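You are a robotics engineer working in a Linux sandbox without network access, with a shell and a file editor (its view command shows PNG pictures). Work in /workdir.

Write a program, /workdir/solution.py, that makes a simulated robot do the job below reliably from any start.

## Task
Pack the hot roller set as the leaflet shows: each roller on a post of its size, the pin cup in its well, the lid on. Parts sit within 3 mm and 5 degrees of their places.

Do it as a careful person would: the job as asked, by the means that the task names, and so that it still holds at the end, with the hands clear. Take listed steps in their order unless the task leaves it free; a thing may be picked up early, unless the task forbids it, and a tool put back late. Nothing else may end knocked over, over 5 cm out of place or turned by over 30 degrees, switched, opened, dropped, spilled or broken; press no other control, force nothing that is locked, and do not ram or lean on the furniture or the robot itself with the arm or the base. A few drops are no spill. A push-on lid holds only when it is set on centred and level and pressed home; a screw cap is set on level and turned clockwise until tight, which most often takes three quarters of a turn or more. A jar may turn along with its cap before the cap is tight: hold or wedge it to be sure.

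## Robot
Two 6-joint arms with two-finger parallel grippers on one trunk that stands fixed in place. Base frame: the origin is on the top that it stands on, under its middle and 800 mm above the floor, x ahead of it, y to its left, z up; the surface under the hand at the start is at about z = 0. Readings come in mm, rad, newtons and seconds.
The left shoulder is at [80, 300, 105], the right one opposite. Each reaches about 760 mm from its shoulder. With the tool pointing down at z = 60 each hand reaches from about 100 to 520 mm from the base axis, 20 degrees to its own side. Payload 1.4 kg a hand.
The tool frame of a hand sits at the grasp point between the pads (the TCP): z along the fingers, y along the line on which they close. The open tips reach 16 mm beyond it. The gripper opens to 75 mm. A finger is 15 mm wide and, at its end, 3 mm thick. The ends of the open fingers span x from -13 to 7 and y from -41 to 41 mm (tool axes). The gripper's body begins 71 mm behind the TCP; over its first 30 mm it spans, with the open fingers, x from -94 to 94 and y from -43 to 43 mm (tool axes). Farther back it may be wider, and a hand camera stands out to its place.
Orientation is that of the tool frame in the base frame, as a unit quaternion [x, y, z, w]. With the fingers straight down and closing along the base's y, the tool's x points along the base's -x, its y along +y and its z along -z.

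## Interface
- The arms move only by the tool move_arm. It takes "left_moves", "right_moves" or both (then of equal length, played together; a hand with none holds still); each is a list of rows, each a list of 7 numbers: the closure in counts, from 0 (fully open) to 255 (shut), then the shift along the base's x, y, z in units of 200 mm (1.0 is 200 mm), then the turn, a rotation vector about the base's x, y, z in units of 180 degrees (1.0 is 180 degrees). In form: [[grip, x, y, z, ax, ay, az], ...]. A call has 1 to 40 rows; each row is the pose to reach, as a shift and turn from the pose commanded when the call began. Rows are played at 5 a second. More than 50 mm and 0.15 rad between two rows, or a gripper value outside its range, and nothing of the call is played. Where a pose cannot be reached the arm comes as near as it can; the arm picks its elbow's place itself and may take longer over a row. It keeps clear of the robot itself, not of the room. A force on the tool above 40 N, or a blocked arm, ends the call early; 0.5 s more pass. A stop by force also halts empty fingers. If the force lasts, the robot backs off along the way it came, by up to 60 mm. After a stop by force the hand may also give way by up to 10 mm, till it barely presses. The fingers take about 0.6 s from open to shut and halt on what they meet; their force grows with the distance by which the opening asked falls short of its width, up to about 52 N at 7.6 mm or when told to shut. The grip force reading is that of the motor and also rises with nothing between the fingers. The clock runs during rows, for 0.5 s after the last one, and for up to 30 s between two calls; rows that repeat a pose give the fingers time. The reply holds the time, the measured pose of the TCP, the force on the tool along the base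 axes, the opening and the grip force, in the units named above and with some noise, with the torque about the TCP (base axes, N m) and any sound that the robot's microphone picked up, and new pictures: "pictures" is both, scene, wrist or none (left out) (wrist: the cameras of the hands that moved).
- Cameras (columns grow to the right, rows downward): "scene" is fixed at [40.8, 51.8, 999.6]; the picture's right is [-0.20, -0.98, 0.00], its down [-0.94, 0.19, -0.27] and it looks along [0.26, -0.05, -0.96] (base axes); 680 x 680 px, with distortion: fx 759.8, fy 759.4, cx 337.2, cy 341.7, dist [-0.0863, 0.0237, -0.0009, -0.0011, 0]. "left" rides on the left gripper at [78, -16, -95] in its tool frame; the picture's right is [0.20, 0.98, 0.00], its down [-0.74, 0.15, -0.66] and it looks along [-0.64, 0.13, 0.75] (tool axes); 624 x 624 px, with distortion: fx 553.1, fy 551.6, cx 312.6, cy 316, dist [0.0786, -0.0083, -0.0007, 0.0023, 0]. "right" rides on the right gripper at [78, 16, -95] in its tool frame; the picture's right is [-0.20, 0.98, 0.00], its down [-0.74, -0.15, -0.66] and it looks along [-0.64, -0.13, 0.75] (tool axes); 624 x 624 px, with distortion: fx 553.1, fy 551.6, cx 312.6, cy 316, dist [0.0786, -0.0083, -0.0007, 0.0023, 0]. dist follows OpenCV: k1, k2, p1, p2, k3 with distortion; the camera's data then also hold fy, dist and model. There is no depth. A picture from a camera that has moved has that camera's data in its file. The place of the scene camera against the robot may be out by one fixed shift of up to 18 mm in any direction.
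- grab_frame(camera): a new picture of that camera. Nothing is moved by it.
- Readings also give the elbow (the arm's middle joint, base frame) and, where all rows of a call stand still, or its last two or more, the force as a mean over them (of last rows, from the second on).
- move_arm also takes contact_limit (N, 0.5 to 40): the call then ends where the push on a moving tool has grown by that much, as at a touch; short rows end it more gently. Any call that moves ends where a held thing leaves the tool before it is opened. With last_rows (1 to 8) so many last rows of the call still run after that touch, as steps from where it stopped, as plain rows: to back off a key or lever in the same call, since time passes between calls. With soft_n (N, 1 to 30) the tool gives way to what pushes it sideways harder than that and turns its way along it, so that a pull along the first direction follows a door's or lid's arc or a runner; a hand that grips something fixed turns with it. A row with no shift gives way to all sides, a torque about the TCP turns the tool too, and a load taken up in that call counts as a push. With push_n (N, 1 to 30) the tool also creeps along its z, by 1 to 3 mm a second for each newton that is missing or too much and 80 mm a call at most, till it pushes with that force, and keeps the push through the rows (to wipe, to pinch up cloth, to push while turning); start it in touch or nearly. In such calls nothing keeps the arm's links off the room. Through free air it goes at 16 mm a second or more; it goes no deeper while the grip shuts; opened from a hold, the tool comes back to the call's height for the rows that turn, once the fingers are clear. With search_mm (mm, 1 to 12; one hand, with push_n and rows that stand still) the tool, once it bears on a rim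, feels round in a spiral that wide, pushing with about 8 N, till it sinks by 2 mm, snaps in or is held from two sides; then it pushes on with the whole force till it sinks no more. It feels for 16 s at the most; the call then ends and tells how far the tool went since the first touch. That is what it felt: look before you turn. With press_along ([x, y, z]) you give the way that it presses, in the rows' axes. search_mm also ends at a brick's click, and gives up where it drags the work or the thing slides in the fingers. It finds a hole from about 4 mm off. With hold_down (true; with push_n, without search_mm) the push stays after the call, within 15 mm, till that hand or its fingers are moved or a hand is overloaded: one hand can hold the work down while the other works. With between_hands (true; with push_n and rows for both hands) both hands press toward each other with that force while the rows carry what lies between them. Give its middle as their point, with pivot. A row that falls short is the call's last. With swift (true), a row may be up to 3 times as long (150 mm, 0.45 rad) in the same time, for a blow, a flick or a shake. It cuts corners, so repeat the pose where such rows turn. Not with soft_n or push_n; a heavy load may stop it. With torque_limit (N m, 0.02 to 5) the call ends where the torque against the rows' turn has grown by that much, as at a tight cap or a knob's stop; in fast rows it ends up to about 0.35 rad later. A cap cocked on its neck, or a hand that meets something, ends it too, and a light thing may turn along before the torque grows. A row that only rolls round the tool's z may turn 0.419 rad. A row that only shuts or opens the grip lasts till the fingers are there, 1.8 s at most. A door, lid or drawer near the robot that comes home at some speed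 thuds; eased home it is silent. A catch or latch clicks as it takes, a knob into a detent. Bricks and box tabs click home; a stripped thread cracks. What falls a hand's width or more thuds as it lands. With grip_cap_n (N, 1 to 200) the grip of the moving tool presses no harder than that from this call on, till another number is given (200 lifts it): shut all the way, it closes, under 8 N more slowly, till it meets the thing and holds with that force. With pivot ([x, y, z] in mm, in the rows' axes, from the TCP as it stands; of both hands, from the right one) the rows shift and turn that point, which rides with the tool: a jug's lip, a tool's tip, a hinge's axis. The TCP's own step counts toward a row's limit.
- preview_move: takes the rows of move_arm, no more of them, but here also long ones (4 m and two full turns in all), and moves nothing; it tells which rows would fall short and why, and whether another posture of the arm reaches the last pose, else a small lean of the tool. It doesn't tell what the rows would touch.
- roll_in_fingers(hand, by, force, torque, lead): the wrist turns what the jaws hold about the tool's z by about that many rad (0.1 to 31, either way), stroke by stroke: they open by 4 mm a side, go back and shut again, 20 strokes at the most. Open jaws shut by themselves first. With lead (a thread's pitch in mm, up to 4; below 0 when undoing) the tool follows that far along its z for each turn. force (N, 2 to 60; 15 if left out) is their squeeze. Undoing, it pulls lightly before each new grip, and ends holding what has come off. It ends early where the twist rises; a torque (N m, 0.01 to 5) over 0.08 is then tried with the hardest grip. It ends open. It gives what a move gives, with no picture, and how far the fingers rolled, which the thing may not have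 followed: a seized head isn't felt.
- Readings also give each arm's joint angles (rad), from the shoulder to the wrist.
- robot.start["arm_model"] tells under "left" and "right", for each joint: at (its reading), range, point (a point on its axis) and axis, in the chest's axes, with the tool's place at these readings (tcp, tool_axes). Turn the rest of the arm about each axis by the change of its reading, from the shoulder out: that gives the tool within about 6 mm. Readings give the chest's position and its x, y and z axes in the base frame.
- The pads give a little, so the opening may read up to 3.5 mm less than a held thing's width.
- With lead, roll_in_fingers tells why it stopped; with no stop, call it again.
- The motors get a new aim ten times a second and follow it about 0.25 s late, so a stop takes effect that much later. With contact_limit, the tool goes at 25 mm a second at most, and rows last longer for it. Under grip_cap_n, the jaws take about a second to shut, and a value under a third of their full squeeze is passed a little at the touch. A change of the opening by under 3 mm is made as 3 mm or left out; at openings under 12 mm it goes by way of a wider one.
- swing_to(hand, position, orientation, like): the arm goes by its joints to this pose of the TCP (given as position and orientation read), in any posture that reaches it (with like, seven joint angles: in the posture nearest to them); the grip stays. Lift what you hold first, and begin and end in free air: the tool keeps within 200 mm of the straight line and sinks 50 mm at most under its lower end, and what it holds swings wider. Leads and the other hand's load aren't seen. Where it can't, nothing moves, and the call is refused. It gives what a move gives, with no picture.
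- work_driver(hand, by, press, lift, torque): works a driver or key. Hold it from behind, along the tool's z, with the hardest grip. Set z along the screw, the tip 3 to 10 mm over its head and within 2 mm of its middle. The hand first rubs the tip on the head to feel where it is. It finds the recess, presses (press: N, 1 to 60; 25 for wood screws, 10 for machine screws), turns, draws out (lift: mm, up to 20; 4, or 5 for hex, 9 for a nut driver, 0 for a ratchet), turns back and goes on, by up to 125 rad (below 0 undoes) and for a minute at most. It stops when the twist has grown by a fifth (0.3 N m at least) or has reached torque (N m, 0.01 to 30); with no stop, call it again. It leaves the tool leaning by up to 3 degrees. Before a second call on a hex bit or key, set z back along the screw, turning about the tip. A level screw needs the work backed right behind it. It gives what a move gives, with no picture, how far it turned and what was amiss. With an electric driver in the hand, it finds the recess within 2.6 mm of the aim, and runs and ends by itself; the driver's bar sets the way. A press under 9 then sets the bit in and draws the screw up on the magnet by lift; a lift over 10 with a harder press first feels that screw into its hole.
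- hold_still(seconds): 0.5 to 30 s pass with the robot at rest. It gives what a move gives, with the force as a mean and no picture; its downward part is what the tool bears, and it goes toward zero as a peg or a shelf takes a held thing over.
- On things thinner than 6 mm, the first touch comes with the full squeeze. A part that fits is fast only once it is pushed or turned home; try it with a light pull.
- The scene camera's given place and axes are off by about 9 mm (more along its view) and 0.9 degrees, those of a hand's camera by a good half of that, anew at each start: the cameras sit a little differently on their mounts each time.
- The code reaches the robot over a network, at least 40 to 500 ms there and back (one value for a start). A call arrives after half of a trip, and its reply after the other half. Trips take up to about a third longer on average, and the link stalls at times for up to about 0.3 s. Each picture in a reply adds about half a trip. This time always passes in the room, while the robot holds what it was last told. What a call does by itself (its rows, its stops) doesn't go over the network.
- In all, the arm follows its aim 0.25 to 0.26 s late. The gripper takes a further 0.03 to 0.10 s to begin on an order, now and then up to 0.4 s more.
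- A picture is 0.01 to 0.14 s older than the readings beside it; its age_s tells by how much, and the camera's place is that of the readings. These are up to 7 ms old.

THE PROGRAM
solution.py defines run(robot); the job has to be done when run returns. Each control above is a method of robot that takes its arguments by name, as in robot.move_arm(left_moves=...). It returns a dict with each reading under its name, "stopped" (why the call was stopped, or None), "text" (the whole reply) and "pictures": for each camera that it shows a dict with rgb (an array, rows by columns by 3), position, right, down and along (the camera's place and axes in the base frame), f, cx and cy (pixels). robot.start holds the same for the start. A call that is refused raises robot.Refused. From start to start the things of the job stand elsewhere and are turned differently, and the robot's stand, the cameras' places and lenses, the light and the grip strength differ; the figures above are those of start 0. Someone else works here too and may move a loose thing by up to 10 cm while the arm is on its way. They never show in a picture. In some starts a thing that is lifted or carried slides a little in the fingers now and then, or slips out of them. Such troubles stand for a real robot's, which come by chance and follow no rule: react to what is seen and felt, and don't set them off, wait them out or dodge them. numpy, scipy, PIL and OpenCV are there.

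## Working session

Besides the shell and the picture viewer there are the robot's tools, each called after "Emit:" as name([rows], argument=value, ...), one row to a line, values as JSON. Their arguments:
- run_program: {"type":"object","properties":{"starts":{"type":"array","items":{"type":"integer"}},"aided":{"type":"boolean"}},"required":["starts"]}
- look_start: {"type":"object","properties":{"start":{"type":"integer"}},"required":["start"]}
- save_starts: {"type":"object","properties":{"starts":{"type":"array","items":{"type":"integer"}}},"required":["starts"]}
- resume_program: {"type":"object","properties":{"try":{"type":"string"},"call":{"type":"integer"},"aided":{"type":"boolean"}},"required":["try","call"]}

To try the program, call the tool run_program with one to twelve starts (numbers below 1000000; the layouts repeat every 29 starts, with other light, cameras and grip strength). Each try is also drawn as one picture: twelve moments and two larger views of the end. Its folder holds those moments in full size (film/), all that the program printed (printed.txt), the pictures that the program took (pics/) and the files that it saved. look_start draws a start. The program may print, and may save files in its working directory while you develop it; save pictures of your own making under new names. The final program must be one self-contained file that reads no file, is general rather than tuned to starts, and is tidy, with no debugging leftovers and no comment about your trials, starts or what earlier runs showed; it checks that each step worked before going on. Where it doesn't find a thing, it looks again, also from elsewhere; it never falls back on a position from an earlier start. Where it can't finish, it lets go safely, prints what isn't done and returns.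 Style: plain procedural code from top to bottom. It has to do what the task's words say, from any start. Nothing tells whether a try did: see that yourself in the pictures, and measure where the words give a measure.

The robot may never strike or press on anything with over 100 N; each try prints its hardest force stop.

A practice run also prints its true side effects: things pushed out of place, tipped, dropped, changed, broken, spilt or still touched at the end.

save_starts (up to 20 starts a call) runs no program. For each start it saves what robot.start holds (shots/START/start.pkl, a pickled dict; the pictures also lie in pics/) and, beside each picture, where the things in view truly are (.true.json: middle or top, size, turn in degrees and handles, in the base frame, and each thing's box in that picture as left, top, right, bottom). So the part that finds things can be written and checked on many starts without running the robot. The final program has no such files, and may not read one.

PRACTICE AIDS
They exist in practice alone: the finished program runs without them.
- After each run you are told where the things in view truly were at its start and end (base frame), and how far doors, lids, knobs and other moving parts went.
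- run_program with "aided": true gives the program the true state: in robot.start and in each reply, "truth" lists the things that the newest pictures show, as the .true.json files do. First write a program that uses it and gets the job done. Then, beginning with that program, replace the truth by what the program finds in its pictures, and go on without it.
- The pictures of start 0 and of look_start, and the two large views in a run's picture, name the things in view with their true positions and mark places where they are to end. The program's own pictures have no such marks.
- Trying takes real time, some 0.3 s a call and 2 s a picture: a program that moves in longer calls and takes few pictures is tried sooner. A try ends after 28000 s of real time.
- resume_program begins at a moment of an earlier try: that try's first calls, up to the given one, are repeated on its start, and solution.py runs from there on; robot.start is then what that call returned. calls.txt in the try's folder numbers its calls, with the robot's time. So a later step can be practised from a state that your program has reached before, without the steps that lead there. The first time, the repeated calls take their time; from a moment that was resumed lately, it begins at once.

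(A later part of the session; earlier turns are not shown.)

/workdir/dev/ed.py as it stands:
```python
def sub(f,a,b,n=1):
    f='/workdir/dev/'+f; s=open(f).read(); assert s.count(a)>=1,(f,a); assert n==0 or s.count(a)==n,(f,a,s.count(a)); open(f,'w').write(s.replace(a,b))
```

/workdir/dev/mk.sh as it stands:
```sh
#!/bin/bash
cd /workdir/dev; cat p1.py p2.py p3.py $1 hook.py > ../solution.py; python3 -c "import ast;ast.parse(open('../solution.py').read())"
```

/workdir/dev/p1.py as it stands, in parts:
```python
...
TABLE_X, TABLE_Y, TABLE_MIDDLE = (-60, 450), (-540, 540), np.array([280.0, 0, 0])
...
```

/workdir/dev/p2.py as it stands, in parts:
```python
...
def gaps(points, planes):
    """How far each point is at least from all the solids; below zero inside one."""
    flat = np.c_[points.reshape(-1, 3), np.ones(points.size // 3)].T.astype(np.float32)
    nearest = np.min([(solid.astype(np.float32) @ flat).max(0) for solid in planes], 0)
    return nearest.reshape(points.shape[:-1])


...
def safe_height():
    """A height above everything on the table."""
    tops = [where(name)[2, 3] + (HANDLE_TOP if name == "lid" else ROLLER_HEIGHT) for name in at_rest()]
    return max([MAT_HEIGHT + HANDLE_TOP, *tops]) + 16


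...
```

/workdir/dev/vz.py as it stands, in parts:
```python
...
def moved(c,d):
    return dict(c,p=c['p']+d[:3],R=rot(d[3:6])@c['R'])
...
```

```bash
cd /workdir/dev; sed -n 330,680p p1.py
```

```text
        edges += flanks(0, 0, (7, body), (56, body), eye, 16)
    elif kind == "case":
        edges = box_edges((0, 0, 19.5), (85, 125, 16.6), 9, 8.3, eye)
        edges += box_edges((0, 0, 39.6), (*PLATE_HALF, 4.2), 6, 1.0, eye, faces=(1,))
        edges += rim(0, 35.5, PLATE_HALF, 6)
        edges += rim(WELL_Y, WELL_TOP, (37.8, 22.3), 5) + rim(WELL_Y, WELL_TOP, (34.8, 19.3), 5)
        for size, x in POST_X.items():
            r = POST_RADIUS[size] - 0.05
            for y in POST_Y:
                edges += [ring(x, y, POST_TOP, r - 2.5, 12), ring(x, y, PLATE_TOP, r, 8)]
                edges += flanks(x, y, (46, r), (88, r), eye, 7) + flanks(x, y, (89, r), (94, r - 2.5), eye, 2)
    elif kind == "mat":
        edges = rim(0, 0, MAT_HALF, 11)
        edges += [line((x, -375, 0), (x, 375, 0), 60, 1) for x in range(-125, 126, 50)]
        edges += [line((-125, y, 0), (125, y, 0), 20, 1) for y in range(-375, 376, 50)]
    elif kind == "cup":
        edges = box_edges((0, 0, CUP_HEIGHT / 2), (*CUP_HALF, CUP_HEIGHT / 2), 4)
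        edges += rim(0, CUP_HEIGHT, (31.5, 14.6), 5)
    elif kind == "lid":
        edges = box_edges((0, 0, LID_HEIGHT / 2), (*LID_HALF, LID_HEIGHT / 2), 6, faces=(1, -1))
        edges += box_edges((0, 0, LID_HEIGHT / 2), (*LID_HALF, LID_HEIGHT / 2), 6, 2.0, eye, faces=(0,))
        half = (HANDLE_TOP - HANDLE_FOOT) / 2
        edges += box_edges((0, 0, HANDLE_FOOT + half), (*HANDLE_HALF, half), 3, 2.4, eye)
    else:
        edges, w = [], S.arms[name].width / 2
        for s in (1, -1):
            edges += [line((7.7, s * (w + 2.2), 12.1), (7.7, s * (w + 6.7), -13.6), 16),
                      line((7.7, s * (w + 6.7), -13.6), (8.2, s * (w + 23.9), -55.3), 16),
                      line((7.7, s * (w + 0.3), 13.1), (7.7, s * (w + 1.9), 13.1), 5),
                      line((6.7, s * (w - 0.7), 13.1), (-5.0, s * (w - 0.7), 13.1), 8),
                      line((-5.0, s * (w - 0.7), 13.1), (-42.6, s * (w + 1.0), -30.0), 24)]
    return np.vstack(edges)


def patch(points, normal, colour):
    """Surface samples: point, outward normal and colour."""
    points = np.vstack(points)[:, :3]
    return np.c_[points, np.broadcast_to(normal, points.shape), np.full(len(points), colour)]


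def walls(half, heights, spacing, colour):
    return [patch([rim(0, z, half, spacing)[n] for z in heights], normal, colour)
            for n, normal in enumerate(((1, 0, 0), (-1, 0, 0), (0, 1, 0), (0, -1, 0)))]


def skin(kind):
    """Samples of the colours on and around a thing."""
    up = (0, 0, 1)
    if kind in SIZES:
        colour, flange, disc = ROLLER_COLOUR[kind], FLANGE_RADIUS[kind], DISC_RADIUS[kind]
        around = ring(0, 0, 0, 1, 10)[:, :3]
        parts = [patch([ring(0, 0, 62, disc / 2, 6)], up, colour),
                 patch([ring(0, 0, 62, (disc + flange) / 2, 8)], up, WHITE),
                 patch([ring(0, 0, 0, (disc + flange) / 2, 8)], (0, 0, -1), WHITE)]
        parts += [patch([around * BODY_RADIUS[kind] + (0, 0, z)], around, colour) for z in (11, 24, 38, 51)]
        parts += [patch([around * flange + (0, 0, z)], around, WHITE) for z in (2, 60)]
    elif kind == "case":
        parts = [patch(rim(0, PLATE_TOP, (68, 108), 28), up, WHITE), patch(rim(0, 0, (112, 140), 50), up, DULL),
                 *walls((85, 125), [20], 28, SALMON)]
    elif kind == "cup":
        parts = [patch(rim(0, CUP_HEIGHT, (30, 13.5), 9), up, PURPLE), *walls(CUP_HALF, [10, 30], 14, PURPLE)]
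    elif kind == "lid":
        parts = [patch(rim(0, HANDLE_TOP, (31, 4), 6), up, SALMON), *walls(HANDLE_HALF, [99], 14, SALMON),
                 patch(rim(0, LID_HEIGHT, (112, 72), 14) + rim(0, LID_HEIGHT, (75, 40), 14), up, TINTED)]
    elif kind in HANDS:
        w = S.arms[kind].width / 2
        parts = [patch([(7.7, side * (w + y), z) for side in (1, -1) for z in (8, 0, -8, -16)], (1, 0, -1), colour)
                 for y, colour in ((1.5, DARK), (10, LIGHT))]
        parts += [patch([(-5 - z, side * (w - y), 13 - 1.15 * z) for side in (1, -1) for z in (3, 9, 15, 21)],
                        (1, 0, -1), colour) for y, colour in ((-2, DARK), (3, LIGHT))]
    else:
        parts = [np.zeros((0, 7))]
    return np.vstack(parts)


def hull(points):
    """A convex solid as 18 planes (n, d): inside, n . p + d < 0 for all of them."""
    planes = np.unique(ConvexHull(np.vstack(points)[:, :3]).equations.round(5) + 0.0, axis=0)
    return np.resize(planes, (18, 4))


def block(half, low, high, y=0):
    return hull([(a * half[0], y + b * half[1], z) for a in (1, -1) for b in (1, -1) for z in (low, high)])


def column(radius, low, high, x=0, y=0):
    return hull([ring(x, y, low, radius, 16), ring(x, y, high, radius, 16)])


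def solids(kind):
    """The opaque parts of a thing."""
    if kind in SIZES:
        flange = FLANGE_RADIUS[kind]
        return [column(BODY_RADIUS[kind], 0, 61), column(flange, 58, 61), column(flange - 1.15, 58, 62),
                column(flange, 0.2, 4.1)]
    if kind == "case":
        posts = [column(POST_RADIUS[size] - cut, 40, top, x, y) for size, x in POST_X.items() for y in POST_Y
                 for cut, top in ((0, 89), (2.5, POST_TOP))]
        return [block((82.5, 122.5), 5, 33.5), block((78, 118), 0, PLATE_TOP - 0.3),
                block((37.8, 22.3), 40, WELL_TOP, WELL_Y), *posts]
    if kind == "cup":
        return [block(CUP_HALF, 0, CUP_HEIGHT)]
    if kind == "lid":
        return [block(np.subtract(LID_HALF, 0.6), 0, LID_HEIGHT), block((30, 5), LID_HEIGHT, HANDLE_TOP - 1),
                block(np.subtract(HANDLE_HALF, 0.9), HANDLE_FOOT + 0.9, HANDLE_TOP - 0.9)]
    return [block(MAT_HALF, -MAT_HEIGHT, -1.5)]


def finger_corners(width):
    """Cross-sections of both fingers from the tip to the gripper's body, in the tool frame."""
    sections = ((13.1, -5, 7.7, 2.2), (-13.6, -28, 7.7, 6.7), (-64, -72, 8.3, 27.5))
    return np.array([[[(x, side * (width / 2 + y), z) for x in (far, near) for y in (0, thick)]
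                      for z, far, near, thick in sections] for side in (1, -1)])


def placed(planes, T):
    return np.array(planes) @ inverse(T)


def rod(a, b, radius):
    axis = unit(b - a)
    tilt = unit(np.cross((0, 0, 1), axis)) * np.arccos(axis[2])
    return placed([column(radius, -radius, np.linalg.norm(b - a) + radius)], pose(a, tilt))


def arm_solids(hand):
    arm, tool = S.arms[hand], where(hand)
    fingers = [hull(finger[n:n + 2]) for finger in finger_corners(arm.width) for n in (0, 1)]
    joints = carry(where(hand + " base"), forward(arm, true_joints(arm, arm.q))[2])
    return np.concatenate([placed(fingers + [GRIPPER_BODY], tool),
                           *(rod(a, b, 38) for a, b in zip(joints[1:4], joints[2:5]))])


SOLIDS = {kind_of(name): np.array(solids(kind_of(name))) for name in THINGS}
GRIPPER_BODY = placed([block((46, 55), -190, -64)], pose((-38, 0, 0)))[0]


# ---------------------------------------------------------------------------- pictures

def ramp(value, low, high):
    return np.clip((value - low) / (high - low), 0, 1)


def colour_maps(rgb):
    """How well each pixel suits each colour; hues are judged round a slightly blue grey."""
    smooth = cv2.GaussianBlur(rgb.astype(np.float32), (0, 0), 0.7)
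    red, green, blue = np.moveaxis(np.log(smooth + 12), 2, 0)
    chroma = (red - green - 0.01) + 1j * (blue - green - 0.06)
    strength = np.abs(chroma)
    hues = [ramp(strength, 0.05, 0.15) * ramp(np.abs(np.angle(chroma * np.exp(-1j * hue * DEG))) / DEG, wide + 12, wide)
            for hue, wide in ((62, 20), (22, 13), (185, 28), (-1, 25))]
    white = ramp(smooth.min(2), 95, 165) * ramp(strength, 0.26, 0.16)
    tinted = ramp(0.83 * chroma.real + 0.55 * chroma.imag, 0.04, 0.1)
    dark = ramp(smooth.max(2), 100, 55)
    return np.dstack([*hues, white, 1 - white, tinted, dark, 1 - dark]).astype(np.float32)


def edge_directions(image):
    """Per pixel: the doubled angle of the edge through it, as a vector no longer than one."""
    gx, gy = (cv2.Sobel(image, cv2.CV_32F, n, 1 - n, scale=1 / 8) for n in (1, 0))
    xx, xy, yy = (cv2.GaussianBlur(v.sum(2), (0, 0), 1.2) for v in (gx * gx, gx * gy, gy * gy))
    return np.dstack([xx - yy, 2 * xy]) / (np.hypot(xx - yy, 2 * xy) + 0.012 ** 2)[..., None]


def glare(picture):
    """Where a picture is burnt out to plain white."""
    return cv2.erode((picture["rgb"].min(2) > 240).astype(np.uint8), np.ones((3, 3), np.uint8))[..., None]


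def new_view(camera, picture):
    image = cv2.GaussianBlur(np.sqrt(picture["rgb"].astype(np.float32) / 255 + 0.02), (0, 0), 0.8)
    return SimpleNamespace(camera=camera + " camera", image=image, size=np.array(image.shape[1::-1]),
                           dazzled=camera in S.dazzled, glare=glare(picture) * (camera in S.dazzled),
                           colours=colour_maps(picture["rgb"]), directions=edge_directions(image),
                           focal=(float(picture["f"]), float(picture.get("fy", picture["f"]))),
                           centre=(float(picture["cx"]), float(picture["cy"])),
                           distortion=[float(k) for k in picture.get("dist", [0] * 4)[:4]])


def project(view, points):
    """Pixels of points given in the camera's frame."""
    k1, k2, p1, p2 = view.distortion
    depth = np.maximum(points[..., 2], 1)
    x, y = np.clip(points[..., 0] / depth, -1, 1), np.clip(points[..., 1] / depth, -1, 1)
    r2 = x * x + y * y
    scale = 1 + (k1 + k2 * r2) * r2 + 2 * (p1 * y + p2 * x)
    return np.stack([(x * scale + p2 * r2) * view.focal[0] + view.centre[0],
                     (y * scale + p1 * r2) * view.focal[1] + view.centre[1]], -1)


def sample(maps, pixels, channel):
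    """Values of a stack of maps at pixels, zero outside the picture."""
    u, v = (pixels[..., n].round().astype(int) for n in (0, 1))
    inside = (u >= 0) & (u < maps.shape[1]) & (v >= 0) & (v < maps.shape[0])
    return maps[v * inside, u * inside, channel] * inside


def hidden(points, planes, grown):
    """Which points a camera at the origin cannot see for the solids, grown by so much."""
    slope = np.einsum("spk,nk->nsp", planes[..., :3], points, optimize=True)
    crossing = (grown - planes[..., 3]) / np.where(slope == 0, 1e-9, slope)
    enters = np.where(slope < 0, crossing, -np.inf).max(2)
    leaves = np.where(slope >= 0, crossing, np.inf).min(2)
    return ((enters < leaves) & (enters < 1) & (leaves > 0)).any(1)


def blockers(view, name):
    """The solids of the arms and of all other things, in the camera's frame.  Off the table the lid is seen through."""
    parts = [arm_solids(hand) for hand in HANDS if hand != name]
    for thing in THINGS:
        if thing in S.frames and thing != name:
            clear = thing == "lid" and S.frames[thing].parent is not None
            parts.append(placed(SOLIDS[kind_of(thing)][int(clear):], where(thing)))
    return np.concatenate(parts) @ where(view.camera)


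def in_sight(view, name, seen, others, border=-4, edges=False):
    """Those colour or edge samples of a thing at the pose `seen` that are inside the picture and not hidden.

    In glare the rollers stand in for the case.
    """
    if view.dazzled and name == "case":
        parts = [np.zeros((0, 7))]
        for roller in (thing for thing in at_rest() if thing in ROLLERS):
            T = inverse(where("case")) @ where(roller)
            samples = in_sight(view, roller, seen @ T, blockers(view, roller), border, edges)
            parts.append(np.c_[carry(T, samples[:, :3]), samples[:, 3:6] @ T[:3, :3].T, samples[:, 6]])
        return np.vstack(parts)
    samples = outline(name, inverse(seen)[:3, 3]) if edges else skin(kind_of(name))
    points = carry(seen, samples[:, :3])
    pixels = project(view, points)
    keep = (points[:, 2] > 20) & ((pixels > -border) & (pixels < view.size + border)).all(1)
    samples, points = samples[keep], points[keep]
    keep = ~hidden(points, others, 0.3)
    if name in THINGS:
        keep &= ~hidden(points, placed(SOLIDS[kind_of(name)], seen), -0.15)
    return samples[keep]


def edges_in_sight(view, name, seen, others, border=-4):
    """Visible edge samples, their pixels and normals there, and the pixels' slope by the thing's twist."""
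    edges = in_sight(view, name, seen, others, border, edges=True)
    pixels = project(view, carry(seen, edges[:, :3]))
    tangents = project(view, carry(seen, edges[:, :3] + 0.1 * edges[:, 3:6])) - pixels
    normals = unit(tangents[:, ::-1] * (1, -1))
    steps = np.repeat([0.05, 0.0005], 3)
    moved = project(view, carry(seen @ from_twist(np.diag(steps)), edges[:, :3])) - pixels
    return edges, pixels, normals, (moved * normals).sum(2).T / steps


def colour_match(view, poses, samples, maps):
    """For each pose, how well the colours suit the samples that face the camera."""
    poses, samples = poses.astype(np.float32), samples.astype(np.float32)
    points = carry(poses, samples[:, :3])
    normals = samples[:, 3:6] @ np.swapaxes(poses[:, :3, :3], 1, 2)
    facing = np.clip(-(normals * unit(points)).sum(2) - 0.15, 0, 0.5)
    return (facing * sample(maps, project(view, points), samples[:, 6].astype(int))).sum(1) / (facing.sum(1) + 1e-6)


def edge_match(view, poses, edges, directions):
    """For each pose, how well the picture's edges run along the samples."""
    poses, edges = poses.astype(np.float32), edges.astype(np.float32)
    pixels, ahead = (project(view, carry(poses, edges[:, :3] + step * edges[:, 3:6])) for step in (0, 1))
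    u, v = np.moveaxis(unit(ahead - pixels), -1, 0)
    return (sample(directions, pixels, 0) * (v * v - u * u) - sample(directions, pixels, 1) * 2 * u * v).mean(1)


def lock_on(view, name, expected, spread, others):
    """Search by ever finer random draws, where a thing may be too far off for its edges to be followed."""
    edges, _, _, slopes = edges_in_sight(view, name, expected, others, 50)
    blur = np.sqrt(((slopes @ spread) * slopes).sum(1).mean()) / 3 if len(edges) > 20 else 0
    if blur < 0.8:
        return expected
    lines_unique = 3 * blur * np.median(carry(expected, edges[:, :3])[:, 2]) / view.focal[0] < 10
    edges = S.rng.permutation(edges[(edges[:, 6] == 0) | lines_unique])[:260]
    colours = in_sight(view, name, expected, others, 50)
    values, vectors = np.linalg.eigh(spread)
    root = vectors * np.sqrt(np.maximum(values, 0))
    draws = 1.2 * S.rng.normal(size=(int(np.clip(400 * blur, 600, 5000)), 6))
    for stage, keep in enumerate((60, 40, 24, 12, 6, 1)):
        sigma = max(min(blur, 14) * 0.68 ** stage, 1.2)
        poses = expected @ from_twist(draws @ root.T)
        score = edge_match(view, poses, edges, cv2.GaussianBlur(view.directions, (0, 0), sigma))
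        score -= 0.002 * (draws ** 2).sum(1)
        if len(colours):
            score += 0.5 * colour_match(view, poses, colours, view.colours)
        best = draws[np.argsort(-score)[:keep]]
        children = np.repeat(best, 720 // keep, 0)
        draws = np.vstack([best, children + 0.4 * 0.62 ** stage * S.rng.normal(size=children.shape)])
    return expected @ from_twist(root @ best[0])


def edge_candidates(view, pixels, normals, stripes, span):
    """Offsets and merits of the four strongest edges across each sample."""
    across = np.arange(-span - 3, span + 4)[:, None] * normals[:, None]
    profile = 0
    for along in (-1.5, 0, 1.5):
        at = (pixels[:, None] + across + along * normals[:, None, ::-1] * (1, -1)).astype(np.float32)
        profile = profile + cv2.remap(view.image, at, None, cv2.INTER_LINEAR, borderMode=cv2.BORDER_REPLICATE) / 3
    step = np.linalg.norm(profile[:, 4:-2] - profile[:, 2:-4], axis=2) / 2
    grey = profile.sum(2) / 1.73
    stripe = grey[:, 3:-3] / 2 - np.maximum(grey[:, :-6], grey[:, 6:]) / 4 - (grey[:, :-6] + grey[:, 6:]) / 8
    strength = np.where(stripes[:, None] > 0, np.maximum(stripe, 0), step)
    before, here, after = strength[:, :-2], strength[:, 1:-1], strength[:, 2:]
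    peaks = np.where((here > before) & (here >= after), here, 0)
    fraction = np.clip((before - after) / 2 / np.minimum(before - 2 * here + after, -1e-9), -0.5, 0.5)
    order = np.argsort(-peaks, 1)[:, :4]
    peaks = np.take_along_axis(peaks, order, 1)
    return order - span + 1 + np.take_along_axis(fraction, order, 1), peaks ** 2 / (peaks ** 2 + 0.008 ** 2)


def fit(view, name):
    """Fit a thing's edges to a picture.  Gives None where too little of it is in sight."""
    if view.dazzled and name in ("mat", "lid"):
        return None
    expected, slope = relation(view.camera, name)
    spread = slope @ S.cov @ slope.T
    others = blockers(view, name)
    seen = lock_on(view, name, expected, spread, others)
    worth, blur = (6, 1.5) if view.dazzled else (40, 0.4)
    for span in (9, 6, 4, 3):
        edges, pixels, normals, slopes = edges_in_sight(view, name, seen, others)
        if len(edges) < 25:
            return None
        offsets, merits = edge_candidates(view, pixels, normals, edges[:, 6], span)
        swelling = ((pixels - pixels.mean(0)) * normals).sum(1) / np.linalg.norm(pixels.std(0))
        prior, twist, swell = to_twist(inverse(seen) @ expected), np.zeros(6), 0
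        for sigma in np.geomspace(span / 2.5, max(0.6, span / 6), 7):
            shares = merits * np.exp(-0.5 * ((offsets - (slopes @ twist + swell * swelling)[:, None]) / sigma) ** 2)
            shares /= shares.sum(1, keepdims=True) + 0.15
            terms = np.c_[slopes, swelling, (shares * offsets).sum(1) / (shares.sum(1) + 1e-9)]
            sums = terms.T @ (terms * shares.sum(1, keepdims=True)) * min(1, worth / (shares.sum() + 1e-9)) / sigma ** 2
            # Blur makes a thing look a little larger or smaller; that must not be taken for distance.
            blame = sums[6] / (sums[6, 6] + 1 / blur ** 2)
            sums -= np.outer(sums[6], blame)
            weight, pull = sums[:6, :6], sums[:6, 7]
            twist = prior + spread @ np.linalg.solve(np.eye(6) + weight @ spread, pull - weight @ prior)
            swell = blame[7] - blame[:6] @ twist
        seen = seen @ from_twist(twist)
    shown = sample(view.glare, pixels, 0) == 0
    if shown.sum() < 25:
        return None
    normals, shares = normals[shown], shares[shown].sum(1, keepdims=True)
    borne, asked = normals.T @ (normals * shares), normals.T @ normals
    weakest = np.linalg.eigvals(np.linalg.solve(asked + 2 * np.eye(2), borne + np.eye(2))).real.min()
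    colours = in_sight(view, name, seen, others)
    colour = colour_match(view, seen[None], colours, view.colours)[0] if len(colours) > 3 else None
    return SimpleNamespace(pose=seen, weight=weight, pull=pull - weight @ twist, count=len(shares),
                           support=shares.mean(), weakest=weakest, colour=colour)
```

```bash
cd /workdir/dev; ./mk.sh /tmp/both.py; tail -5 ../solution.py
```

```text
    finally:
        _t('packed', _np(), 'cpu', round(_tm.process_time() - t), {n: _tw(where(n)).round(1).tolist() for n in ('case', 'cup', 'lid') if n in S.frames})
        print('calls', len(_LOG), 'pics', sum(k == 'grab_frame' for k, a, r in _LOG), 'packed', _np(), 'setbacks', sum('SETBACK' in x for x in _TR))
        open('trace.txt', 'w').write('\n'.join(_TR) + '\n'); _pk.dump((_strip(robot.start), _LOG), open('log.pkl', 'wb'))
        _SNAP[len(_LOG)] = _snap(); __import__('gzip').open('snap.pkl', 'wb').write(_pk.dumps(_SNAP))
```

Emit:
run_program(starts=[132,135])

```text
start 132: the program ran to its end; ended at 951 s after 391 calls; force stops 0; side effects: none; picture: runs/046_start132/film.png
truly, at the start (base frame, mm): roller case middle [303.0, -50.0, 52.0], turned -90.0 degrees; large hair roller middle [223.0, 140.0, 36.0], turned -90.0 degrees; large hair roller middle [303.0, 280.0, 36.0], turned -90.0 degrees; large hair roller middle [383.0, 210.0, 36.0], turned -90.0 degrees; medium hair roller middle [72.0, 50.0, 31.0], turned 132.0 degrees; medium hair roller middle [303.0, 140.0, 36.0], turned -90.0 degrees; medium hair roller middle [383.0, 280.0, 36.0], turned -90.0 degrees; small hair roller middle [223.0, 280.0, 36.0], turned -90.0 degrees; small hair roller middle [383.0, 140.0, 36.0], turned -90.0 degrees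; small hair roller middle [303.0, 210.0, 36.0], turned -90.0 degrees; pin cup middle [181.0, 20.0, 25.0], turned -180.0 degrees; clear roller lid middle [303.0, -315.0, 58.0], turned -180.0 degrees; grey work mat middle [303.0, -50.0, 3.0], turned -90.0 degrees; roller leaflet middle [567.0, -50.0, 133.0], turned -90.0 degrees
truly, at the end (base frame, mm): roller case middle [303.0, -50.0, 52.0], turned -90.0 degrees; large hair roller middle [347.0, -75.0, 80.0], turned -76.0 degrees; large hair roller middle [347.0, -20.0, 80.0], turned -140.0 degrees; large hair roller middle [347.0, 35.0, 80.0], turned -112.0 degrees; medium hair roller middle [299.0, -20.0, 80.0], turned -124.0 degrees; medium hair roller middle [299.0, -75.0, 80.0], turned -114.0 degrees; medium hair roller middle [299.0, 35.0, 80.0], turned -109.0 degrees; small hair roller middle [257.0, 35.0, 80.0], turned 138.0 degrees; small hair roller middle [257.0, -75.0, 80.0], turned -149.0 degrees; small hair roller middle [257.0, -20.0, 80.0], turned -168.0 degrees; pin cup middle [303.0, -133.0, 69.0], turned 90.0 degrees; clear roller lid middle [304.0, -50.0, 94.0], turned -90.0 degrees; polish lid middle [230.0, -690.0, 15.0], turned -90.0 degrees; polish tin middle [230.0, -690.0, 8.0], turned -90.0 degrees; polish dauber middle [220.0, -780.0, 37.0], turned -90.0 degrees; shoe brush middle [325.0, -750.0, 20.0], turned -85.0 degrees
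DROP large roller 1 [-62. 177. 123.]
Setback: the large roller 1 has left the fingers
Setback: the fingers do not get down beside the large roller 1
DROP medium roller 3 [-102.   91.  119.]
Setback: the medium roller 3 has left the fingers
DROP medium roller 1 [  8. 113. 131.]
Setback: the medium roller 1 has left the fingers
Setback: out of reach
DROP small roller 1 [  9. 204. 128.]
Setback: the small roller 1 has left the fingers
The set is packed.
calls 391 pics 79 packed 11 setbacks 6

start 135: the program ran to its end; ended at 713 s after 292 calls; force stops 0; side effects: none; picture: runs/046_start135/film.png
truly, at the start (base frame, mm): roller case middle [303.0, 50.0, 52.0], turned -90.0 degrees; large hair roller middle [223.0, 240.0, 36.0], turned -90.0 degrees; large hair roller middle [303.0, 380.0, 36.0], turned -90.0 degrees; large hair roller middle [383.0, 310.0, 36.0], turned -90.0 degrees; medium hair roller middle [45.0, 155.0, 31.0], turned -122.0 degrees; medium hair roller middle [303.0, 240.0, 36.0], turned -90.0 degrees; medium hair roller middle [383.0, 380.0, 36.0], turned -90.0 degrees; small hair roller middle [223.0, 380.0, 36.0], turned -90.0 degrees; small hair roller middle [383.0, 240.0, 36.0], turned -90.0 degrees; small hair roller middle [303.0, 310.0, 36.0], turned -90.0 degrees; pin cup middle [119.0, 118.0, 23.0], turned 80.0 degrees; clear roller lid middle [303.0, -215.0, 58.0], turned 180.0 degrees; grey work mat middle [303.0, 50.0, 3.0], turned -90.0 degrees; roller leaflet middle [567.0, 50.0, 133.0], turned -90.0 degrees; polish lid middle [230.0, -590.0, 15.0], turned -90.0 degrees; polish tin middle [230.0, -590.0, 8.0], turned -90.0 degrees
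truly, at the end (base frame, mm): roller case middle [303.0, 50.0, 52.0], turned -90.0 degrees; large hair roller middle [347.0, 135.0, 80.0], turned -141.0 degrees; large hair roller middle [347.0, 26.0, 80.0], turned -150.0 degrees; large hair roller middle [347.0, 80.0, 80.0], turned -130.0 degrees; medium hair roller middle [299.0, 25.0, 80.0], turned 138.0 degrees; medium hair roller middle [299.0, 80.0, 80.0], turned -81.0 degrees; medium hair roller middle [299.0, 135.0, 80.0], turned -101.0 degrees; small hair roller middle [257.0, 135.0, 80.0], turned -80.0 degrees; small hair roller middle [257.0, 25.0, 80.0], turned -171.0 degrees; small hair roller middle [257.0, 80.0, 80.0], turned -101.0 degrees; pin cup middle [303.0, -33.0, 69.0], turned -90.0 degrees; clear roller lid middle [304.0, 51.0, 94.0], turned -90.0 degrees; polish lid middle [230.0, -590.0, 15.0], turned -90.0 degrees; polish dauber middle [220.0, -680.0, 37.0], turned -90.0 degrees; polish tin middle [230.0, -590.0, 8.0], turned -90.0 degrees; shoe brush middle [325.0, -650.0, 20.0], turned -85.0 degrees
Setback: out of reach
DROP medium roller 1 [  1. 189. 114.]
Setback: the medium roller 1 has left the fingers
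The set is packed.
calls 292 pics 70 packed 11 setbacks 2
```

```bash
cd /workdir; cat dev/mock.log; grep -n -B6 -A6 "SETBACK in.*\(out of reach\|get down\)" runs/046_start132/trace.txt | cut -c1-220 | head -70; grep -n -B4 -A8 "SETBACK in.*out of reach" runs/046_start135/trace.txt | cut -c1-220 | head -30
```

```text
0 OK drops 0 hits 0 [] | The set is packed.; calls 219 pics 58 packed 11 setbacks 0; 
1 OK drops 0 hits 0 [] | The set is packed.; calls 221 pics 60 packed 11 setbacks 0; 
2 OK drops 0 hits 0 [] | The set is packed.; calls 223 pics 60 packed 11 setbacks 0; 
3 OK drops 0 hits 0 [] | The set is packed.; calls 225 pics 61 packed 11 setbacks 0; 
4 OK drops 0 hits 0 [] | The set is packed.; calls 223 pics 60 packed 11 setbacks 0; 
5 OK drops 0 hits 0 [] | The set is packed.; calls 216 pics 59 packed 11 setbacks 0; 
6 OK drops 0 hits 0 [] | The set is packed.; calls 214 pics 57 packed 11 setbacks 0; 
7 OK drops 0 hits 0 [] | The set is packed.; calls 212 pics 58 packed 11 setbacks 0; 
8 OK drops 0 hits 0 [] | The set is packed.; calls 228 pics 60 packed 11 setbacks 0; 
9 OK drops 0 hits 0 [] | The set is packed.; calls 219 pics 58 packed 11 setbacks 0; 
10 OK drops 0 hits 0 [] | The set is packed.; calls 216 pics 60 packed 11 setbacks 0; 
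11 OK drops 0 hits 0 [] | The set is packed.; calls 221 pics 60 packed 11 setbacks 0; 
12 OK drops 0 hits 0 [] | The set is packed.; calls 214 pics 59 packed 11 setbacks 0; 
13 OK drops 0 hits 0 [] | The set is packed.; calls 215 pics 59 packed 11 setbacks 0; 
14 OK drops 0 hits 0 [] | The set is packed.; calls 221 pics 60 packed 11 setbacks 0; 
15 OK drops 0 hits 0 [] | The set is packed.; calls 221 pics 60 packed 11 setbacks 0; 
16 OK drops 0 hits 0 [] | The set is packed.; calls 221 pics 60 packed 11 setbacks 0; 
17 OK drops 0 hits 0 [] | The set is packed.; calls 221 pics 60 packed 11 setbacks 0; 
18 OK drops 0 hits 0 [] | The set is packed.; calls 226 pics 62 packed 11 setbacks 0; 
19 OK drops 0 hits 0 [] | The set is packed.; calls 219 pics 60 packed 11 setbacks 0; 
20 OK drops 0 hits 0 [] | The set is packed.; calls 221 pics 60 packed 11 setbacks 0; 
21 OK drops 0 hits 0 [] | The set is packed.; calls 221 pics 60 packed 11 setbacks 0; 
22 OK drops 0 hits 0 [] | The set is packed.; calls 219 pics 58 packed 11 setbacks 0; 
23 OK drops 0 hits 0 [] | The set is packed.; calls 217 pics 60 packed 11 setbacks 0; 
24 OK drops 0 hits 0 [] | The set is packed.; calls 219 pics 60 packed 11 setbacks 0; 
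25 OK drops 0 hits 0 [] | The set is packed.; calls 221 pics 60 packed 11 setbacks 0; 
26 OK drops 0 hits 0 [] | The set is packed.; calls 215 pics 59 packed 11 setbacks 0; 
27 OK drops 0 hits 0 [] | The set is packed.; calls 219 pics 62 packed 11 setbacks 0; 
28 OK drops 0 hits 0 [] | The set is packed.; calls 215 pics 59 packed 11 setbacks 0; 
138-[118] travel left [166.  591.3 180. ] err [-0.2  0.4  0.4 -0.1  0.1  0.1] F[0.5 2.4 2.1] w43.2 t335.6
139-[120] travel right [  34.3 -111.7   59.5] err [-0.3  0.3  0.2  0.   0.2  0.2] F[-0.2 -0.4  0.1] w54.1 t345.6
140-[121] look right ok  BAD 
141-[121] follow large roller 1 True l1:102/.70/.63/.9 None [  -6.2 -135.2   18.1  -23.8   87.8   23.7]
142-[122]   settle err [-1.4 -0.3  4.8 -0.1  0.  -0.5] sag [ 0.  -0.2 -0.   0.   0.   0.1] F[-0.2 -0.4  0.1] w54.1 t345.6
143-[123]   glide  [  34.8 -111.2   19.6] err [-1.4 -0.2  6.1  0.1  0.3  0.4] F[ 0.6 -0.1  3.2] w54.1 t348.1
144:[123] SETBACK in take the fingers do not get down beside the large roller 1
145-[124] RECOVERED
146-[124] plan large roller 1 [  -6.2 -135.2   18.1] right cost 15.9 gap 9 pitch 65 None
147-[124] plan large roller 1 [  -6.2 -135.2   18.1] right cost 15.9 gap 9 pitch 65 None
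148-[125] travel right [  29.9 -114.1   59.9] err [-0.6 -0.7  1.  -0.   0.6 -0.2] F[-0.3  0.   0.3] w54.1 t357.5
149-[126] look right ok  BAD 
150-[126] follow large roller 1 True l1:100/.71/.62/.9 None [  -7.6 -135.7   18.1  -23.9   87.7   23.8]
--
306-[239]   glide  [184.9 159.8  32.2] err [ 0.3  0.7 -0.5 -0.1 -0.5 -0.1] F[-0.5  0.3  0. ] w27.7 t629.2
307-[240]   glide PRESS [184.9 159.8  24.7] err [ 0.2  0.2  0.8 -0.2  0.1  0.1] F[ 1.  -1.   3.8] w27.7 t630.8
308-[241] grip (36.0,) F[-0.6  0.7 -0.1] w35.6 t631.9
309-[242] == set_down medium roller 3 None [None, None]
310-[242] plan medium roller 3 [211.  160.   19.5] left cost 14.3 gap 9 pitch 55 None
311-[244] TEXT left hand out of reach, approached as far as the arm can: row 19 (row 19: the arm would meet the robot's body; short by 6.0 mm and 0.0 rad)
312:[244] SETBACK in travel out of reach
313-[245] RECOVERED
314-[245] plan medium roller 3 [211.  160.   19.5] left cost 16.0 gap 9 pitch 50 None
315-[245] plan medium roller 3 [211.  160.   19.5] left cost 16.0 gap 9 pitch 50 None
316-[247] travel left [161.2 160.   63.7] err [-0.8  0.9 -0.5 -0.2 -0.2 -0. ] F[-1.1 -0.4 -1. ] w46.5 t670.1
317-[248] look left ok mt s1 l3 ce s3 BAD 
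318-[248] follow medium roller 3 True m3:139/.77/.74/.8 None [ 211.1  160.9   19.4 -127.2    0.1  127.3]
138-[98] look left ok cp BAD 
139-[98] follow medium roller 3 True m3:142/.80/.78/.8 None [ 39.  157.9   0.4  -0.1   0.1  -0. ]
140-[99]   settle err [-0.5  0.4  5.5  0.1  0.1  0.5] sag [ 0.1  0.   0.1 -0.1 -0.1  0. ] F[-0.2 -0.1  1.3] w46.6 t272.4
141-[100] TEXT left hand out of reach, approached as far as the arm can: row 6 (row 6: the arm would meet the robot's body; short by 7.0 mm and 0.0 rad)
142:[100] SETBACK in glide out of reach
143-[101] RECOVERED
144-[101] plan medium roller 1 [296.9 241.7   5. ] left cost 0.7 gap 9 pitch 10 None
145-[101] plan medium roller 2 [377.7 381.    4.9] left cost 0.7 gap 9 pitch 10 None
146-[101] plan medium roller 3 [ 39.  157.9   0.4] left cost 3.2 gap 9 pitch 10 None
147-[103] travel left [ 39.1 157.9  90.4] err [ 0.2  0.2 -0.1  0.3  0.2  0.2] F[0.9 1.2 0.6] w46.6 t287.5
148-[104] look left ok ce cp mt l3 BAD 
149-[104] follow medium roller 3 True m3:142/.78/.75/.8 None [ 39.  158.    0.5  -0.1   0.    0. ]
150-[105] == take medium roller 3 None [None, None]
```

```bash
cd /workdir/dev; for i in 1 2 3; do cp p$i.py old/p${i}_c12.py; done; cat p1.py p2.py p3.py > ../solution.py; cd ..; python3 - <<'E'
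import ast,re,collections
src=open('solution.py').read(); t=ast.parse(src)
print('lines',src.count('\n'),'longest',max(map(len,src.split('\n'))),[i+1 for i,l in enumerate(src.split('\n')) if len(l)>120])
top=set()
for n in t.body:
    if isinstance(n,(ast.FunctionDef,ast.ClassDef)): top.add(n.name)
    elif isinstance(n,ast.Assign):
        for x in n.targets:
            for y in ast.walk(x):
                if isinstance(y,ast.Name): top.add(y.id)
    elif isinstance(n,(ast.Import,ast.ImportFrom)):
        top|={a.asname or a.name for a in n.names}
loads=collections.Counter(n.id for n in ast.walk(t) if isinstance(n,ast.Name) and isinstance(n.ctx,ast.Load))
print('unused top',[n for n in top if not loads[n]])
import builtins
for f in [n for n in ast.walk(t) if isinstance(n,ast.FunctionDef)]:
    st={n.id for n in ast.walk(f) if isinstance(n,ast.Name) and isinstance(n.ctx,ast.Store)}|{a.arg for a in ast.walk(f.args) if isinstance(a,ast.arg)}
    ld={n.id for n in ast.walk(f) if isinstance(n,ast.Name) and isinstance(n.ctx,ast.Load)}
    if st-ld-{'_'}: print('unused in',f.name,st-ld-{'_'})
allst={n.id for n in ast.walk(t) if isinstance(n,ast.Name) and isinstance(n.ctx,ast.Store)}|{a.arg for a in ast.walk(t) if isinstance(a,ast.arg)}|{n.name for n in ast.walk(t) if isinstance(n,(ast.FunctionDef,ast.ExceptHandler))}
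print('undefined',[n for n in loads if n not in allst|top and not hasattr(builtins,n)])
attrs_st=collections.Counter(n.attr for n in ast.walk(t) if isinstance(n,ast.Attribute) and isinstance(n.ctx,ast.Store))
attrs_ld=collections.Counter(n.attr for n in ast.walk(t) if isinstance(n,ast.Attribute) and isinstance(n.ctx,ast.Load))
print('write-only attrs',[a for a in attrs_st if not attrs_ld[a]])
E
grep -n "open(\|pickle\|truth\|sleep\|print(" solution.py; grep -n "#" solution.py | grep -v -- "-----" | cut -c1-150
```

```text
lines 1743 longest 123 [813, 1269]
unused top ['run']
undefined []
write-only attrs []
1718:            print("While clearing up:", trouble)
1719:    print("Not done:", ", ".join(name for name in THINGS[2:] if not is_packed(name)) or "the last check")
1733:                print("The set is packed.")
1738:            print("Setback:", trouble)
21:# The part of the table that the arms can work on.
24:# The set.  A thing's frame lies in the middle of its foot, with z up.
41:# The arms.  Per joint: friction's dead band, scatter of a move, backlash, and bending under the arm's weight.
662:            # Blur makes a thing look a little larger or smaller; that must not be taken for distance.
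739:            # A sliver of the case fits in many places: only a good part that does not fit can show a shift.
1402:        # The robot keeps clear of itself by its own readings, errors and all.
1683:        # A neighbour leaves too little room.  It is taken first, and set down elsewhere unless it is due.
```

```bash
cd /workdir/dev; sed -n '813p;1269p' ../solution.py; awk 'length>120{print FILENAME": "FNR": "length}' p1.py p2.py p3.py
```

```text
    """Poses on the table or the case at which the picture has a thing's colours, and the lid's rim too, the best first."""
        if moved[:, 2].min() > safe_height() and moved[:, 0].max() < TABLE_X[1] and gaps(moved, solids_about).min() > 30:
p2.py: 135: 123
p2.py: 591: 121
```

```bash
cd /workdir/dev; python3 - <<'E'
from ed import sub
sub('p2.py','''"""Poses on the table or the case at which the picture has a thing's colours, and the lid's rim too, the best first."""''',
'''"""Poses on the table or the case at which the picture has a thing's colours (and a lid's rim), the best first."""''')
sub('p2.py','''        if moved[:, 2].min() > safe_height() and moved[:, 0].max() < TABLE_X[1] and gaps(moved, solids_about).min() > 30:
''','''        over_table = moved[:, 2].min() > safe_height() and moved[:, 0].max() < TABLE_X[1]
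        if over_table and gaps(moved, solids_about).min() > 30:
''')
E
for i in 1 2 3; do cp p$i.py old/p${i}_c12.py; done; cat p1.py p2.py p3.py > ../solution.py; cp ../solution.py final_c12.py; awk 'length>120' ../solution.py; python3 -m py_compile ../solution.py && echo ok; rm -rf ../__pycache__; tail -25 ../solution.py; md5sum ../solution.py
```

```text
ok
    print("Not done:", ", ".join(name for name in THINGS[2:] if not is_packed(name)) or "the last check")


def run(robot):
    begin(robot)
    troubled, troubles = False, []
    for _ in range(120):
        try:
            if troubled:
                recover()
                troubled = False
            elif due() is None:
                for hand in HANDS:
                    park(hand)
                print("The set is packed.")
                return
            else:
                advance(due())
        except (Setback, robot.Refused) as trouble:
            print("Setback:", trouble)
            troubled = True
            troubles.append((str(trouble), sum(map(is_packed, THINGS))))
            if len(troubles) > 40 or troubles.count(troubles[-1]) > 8:
                break
    give_up()
05d9d78b7f92b6153e8a9700d9f1da29  ../solution.py
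```

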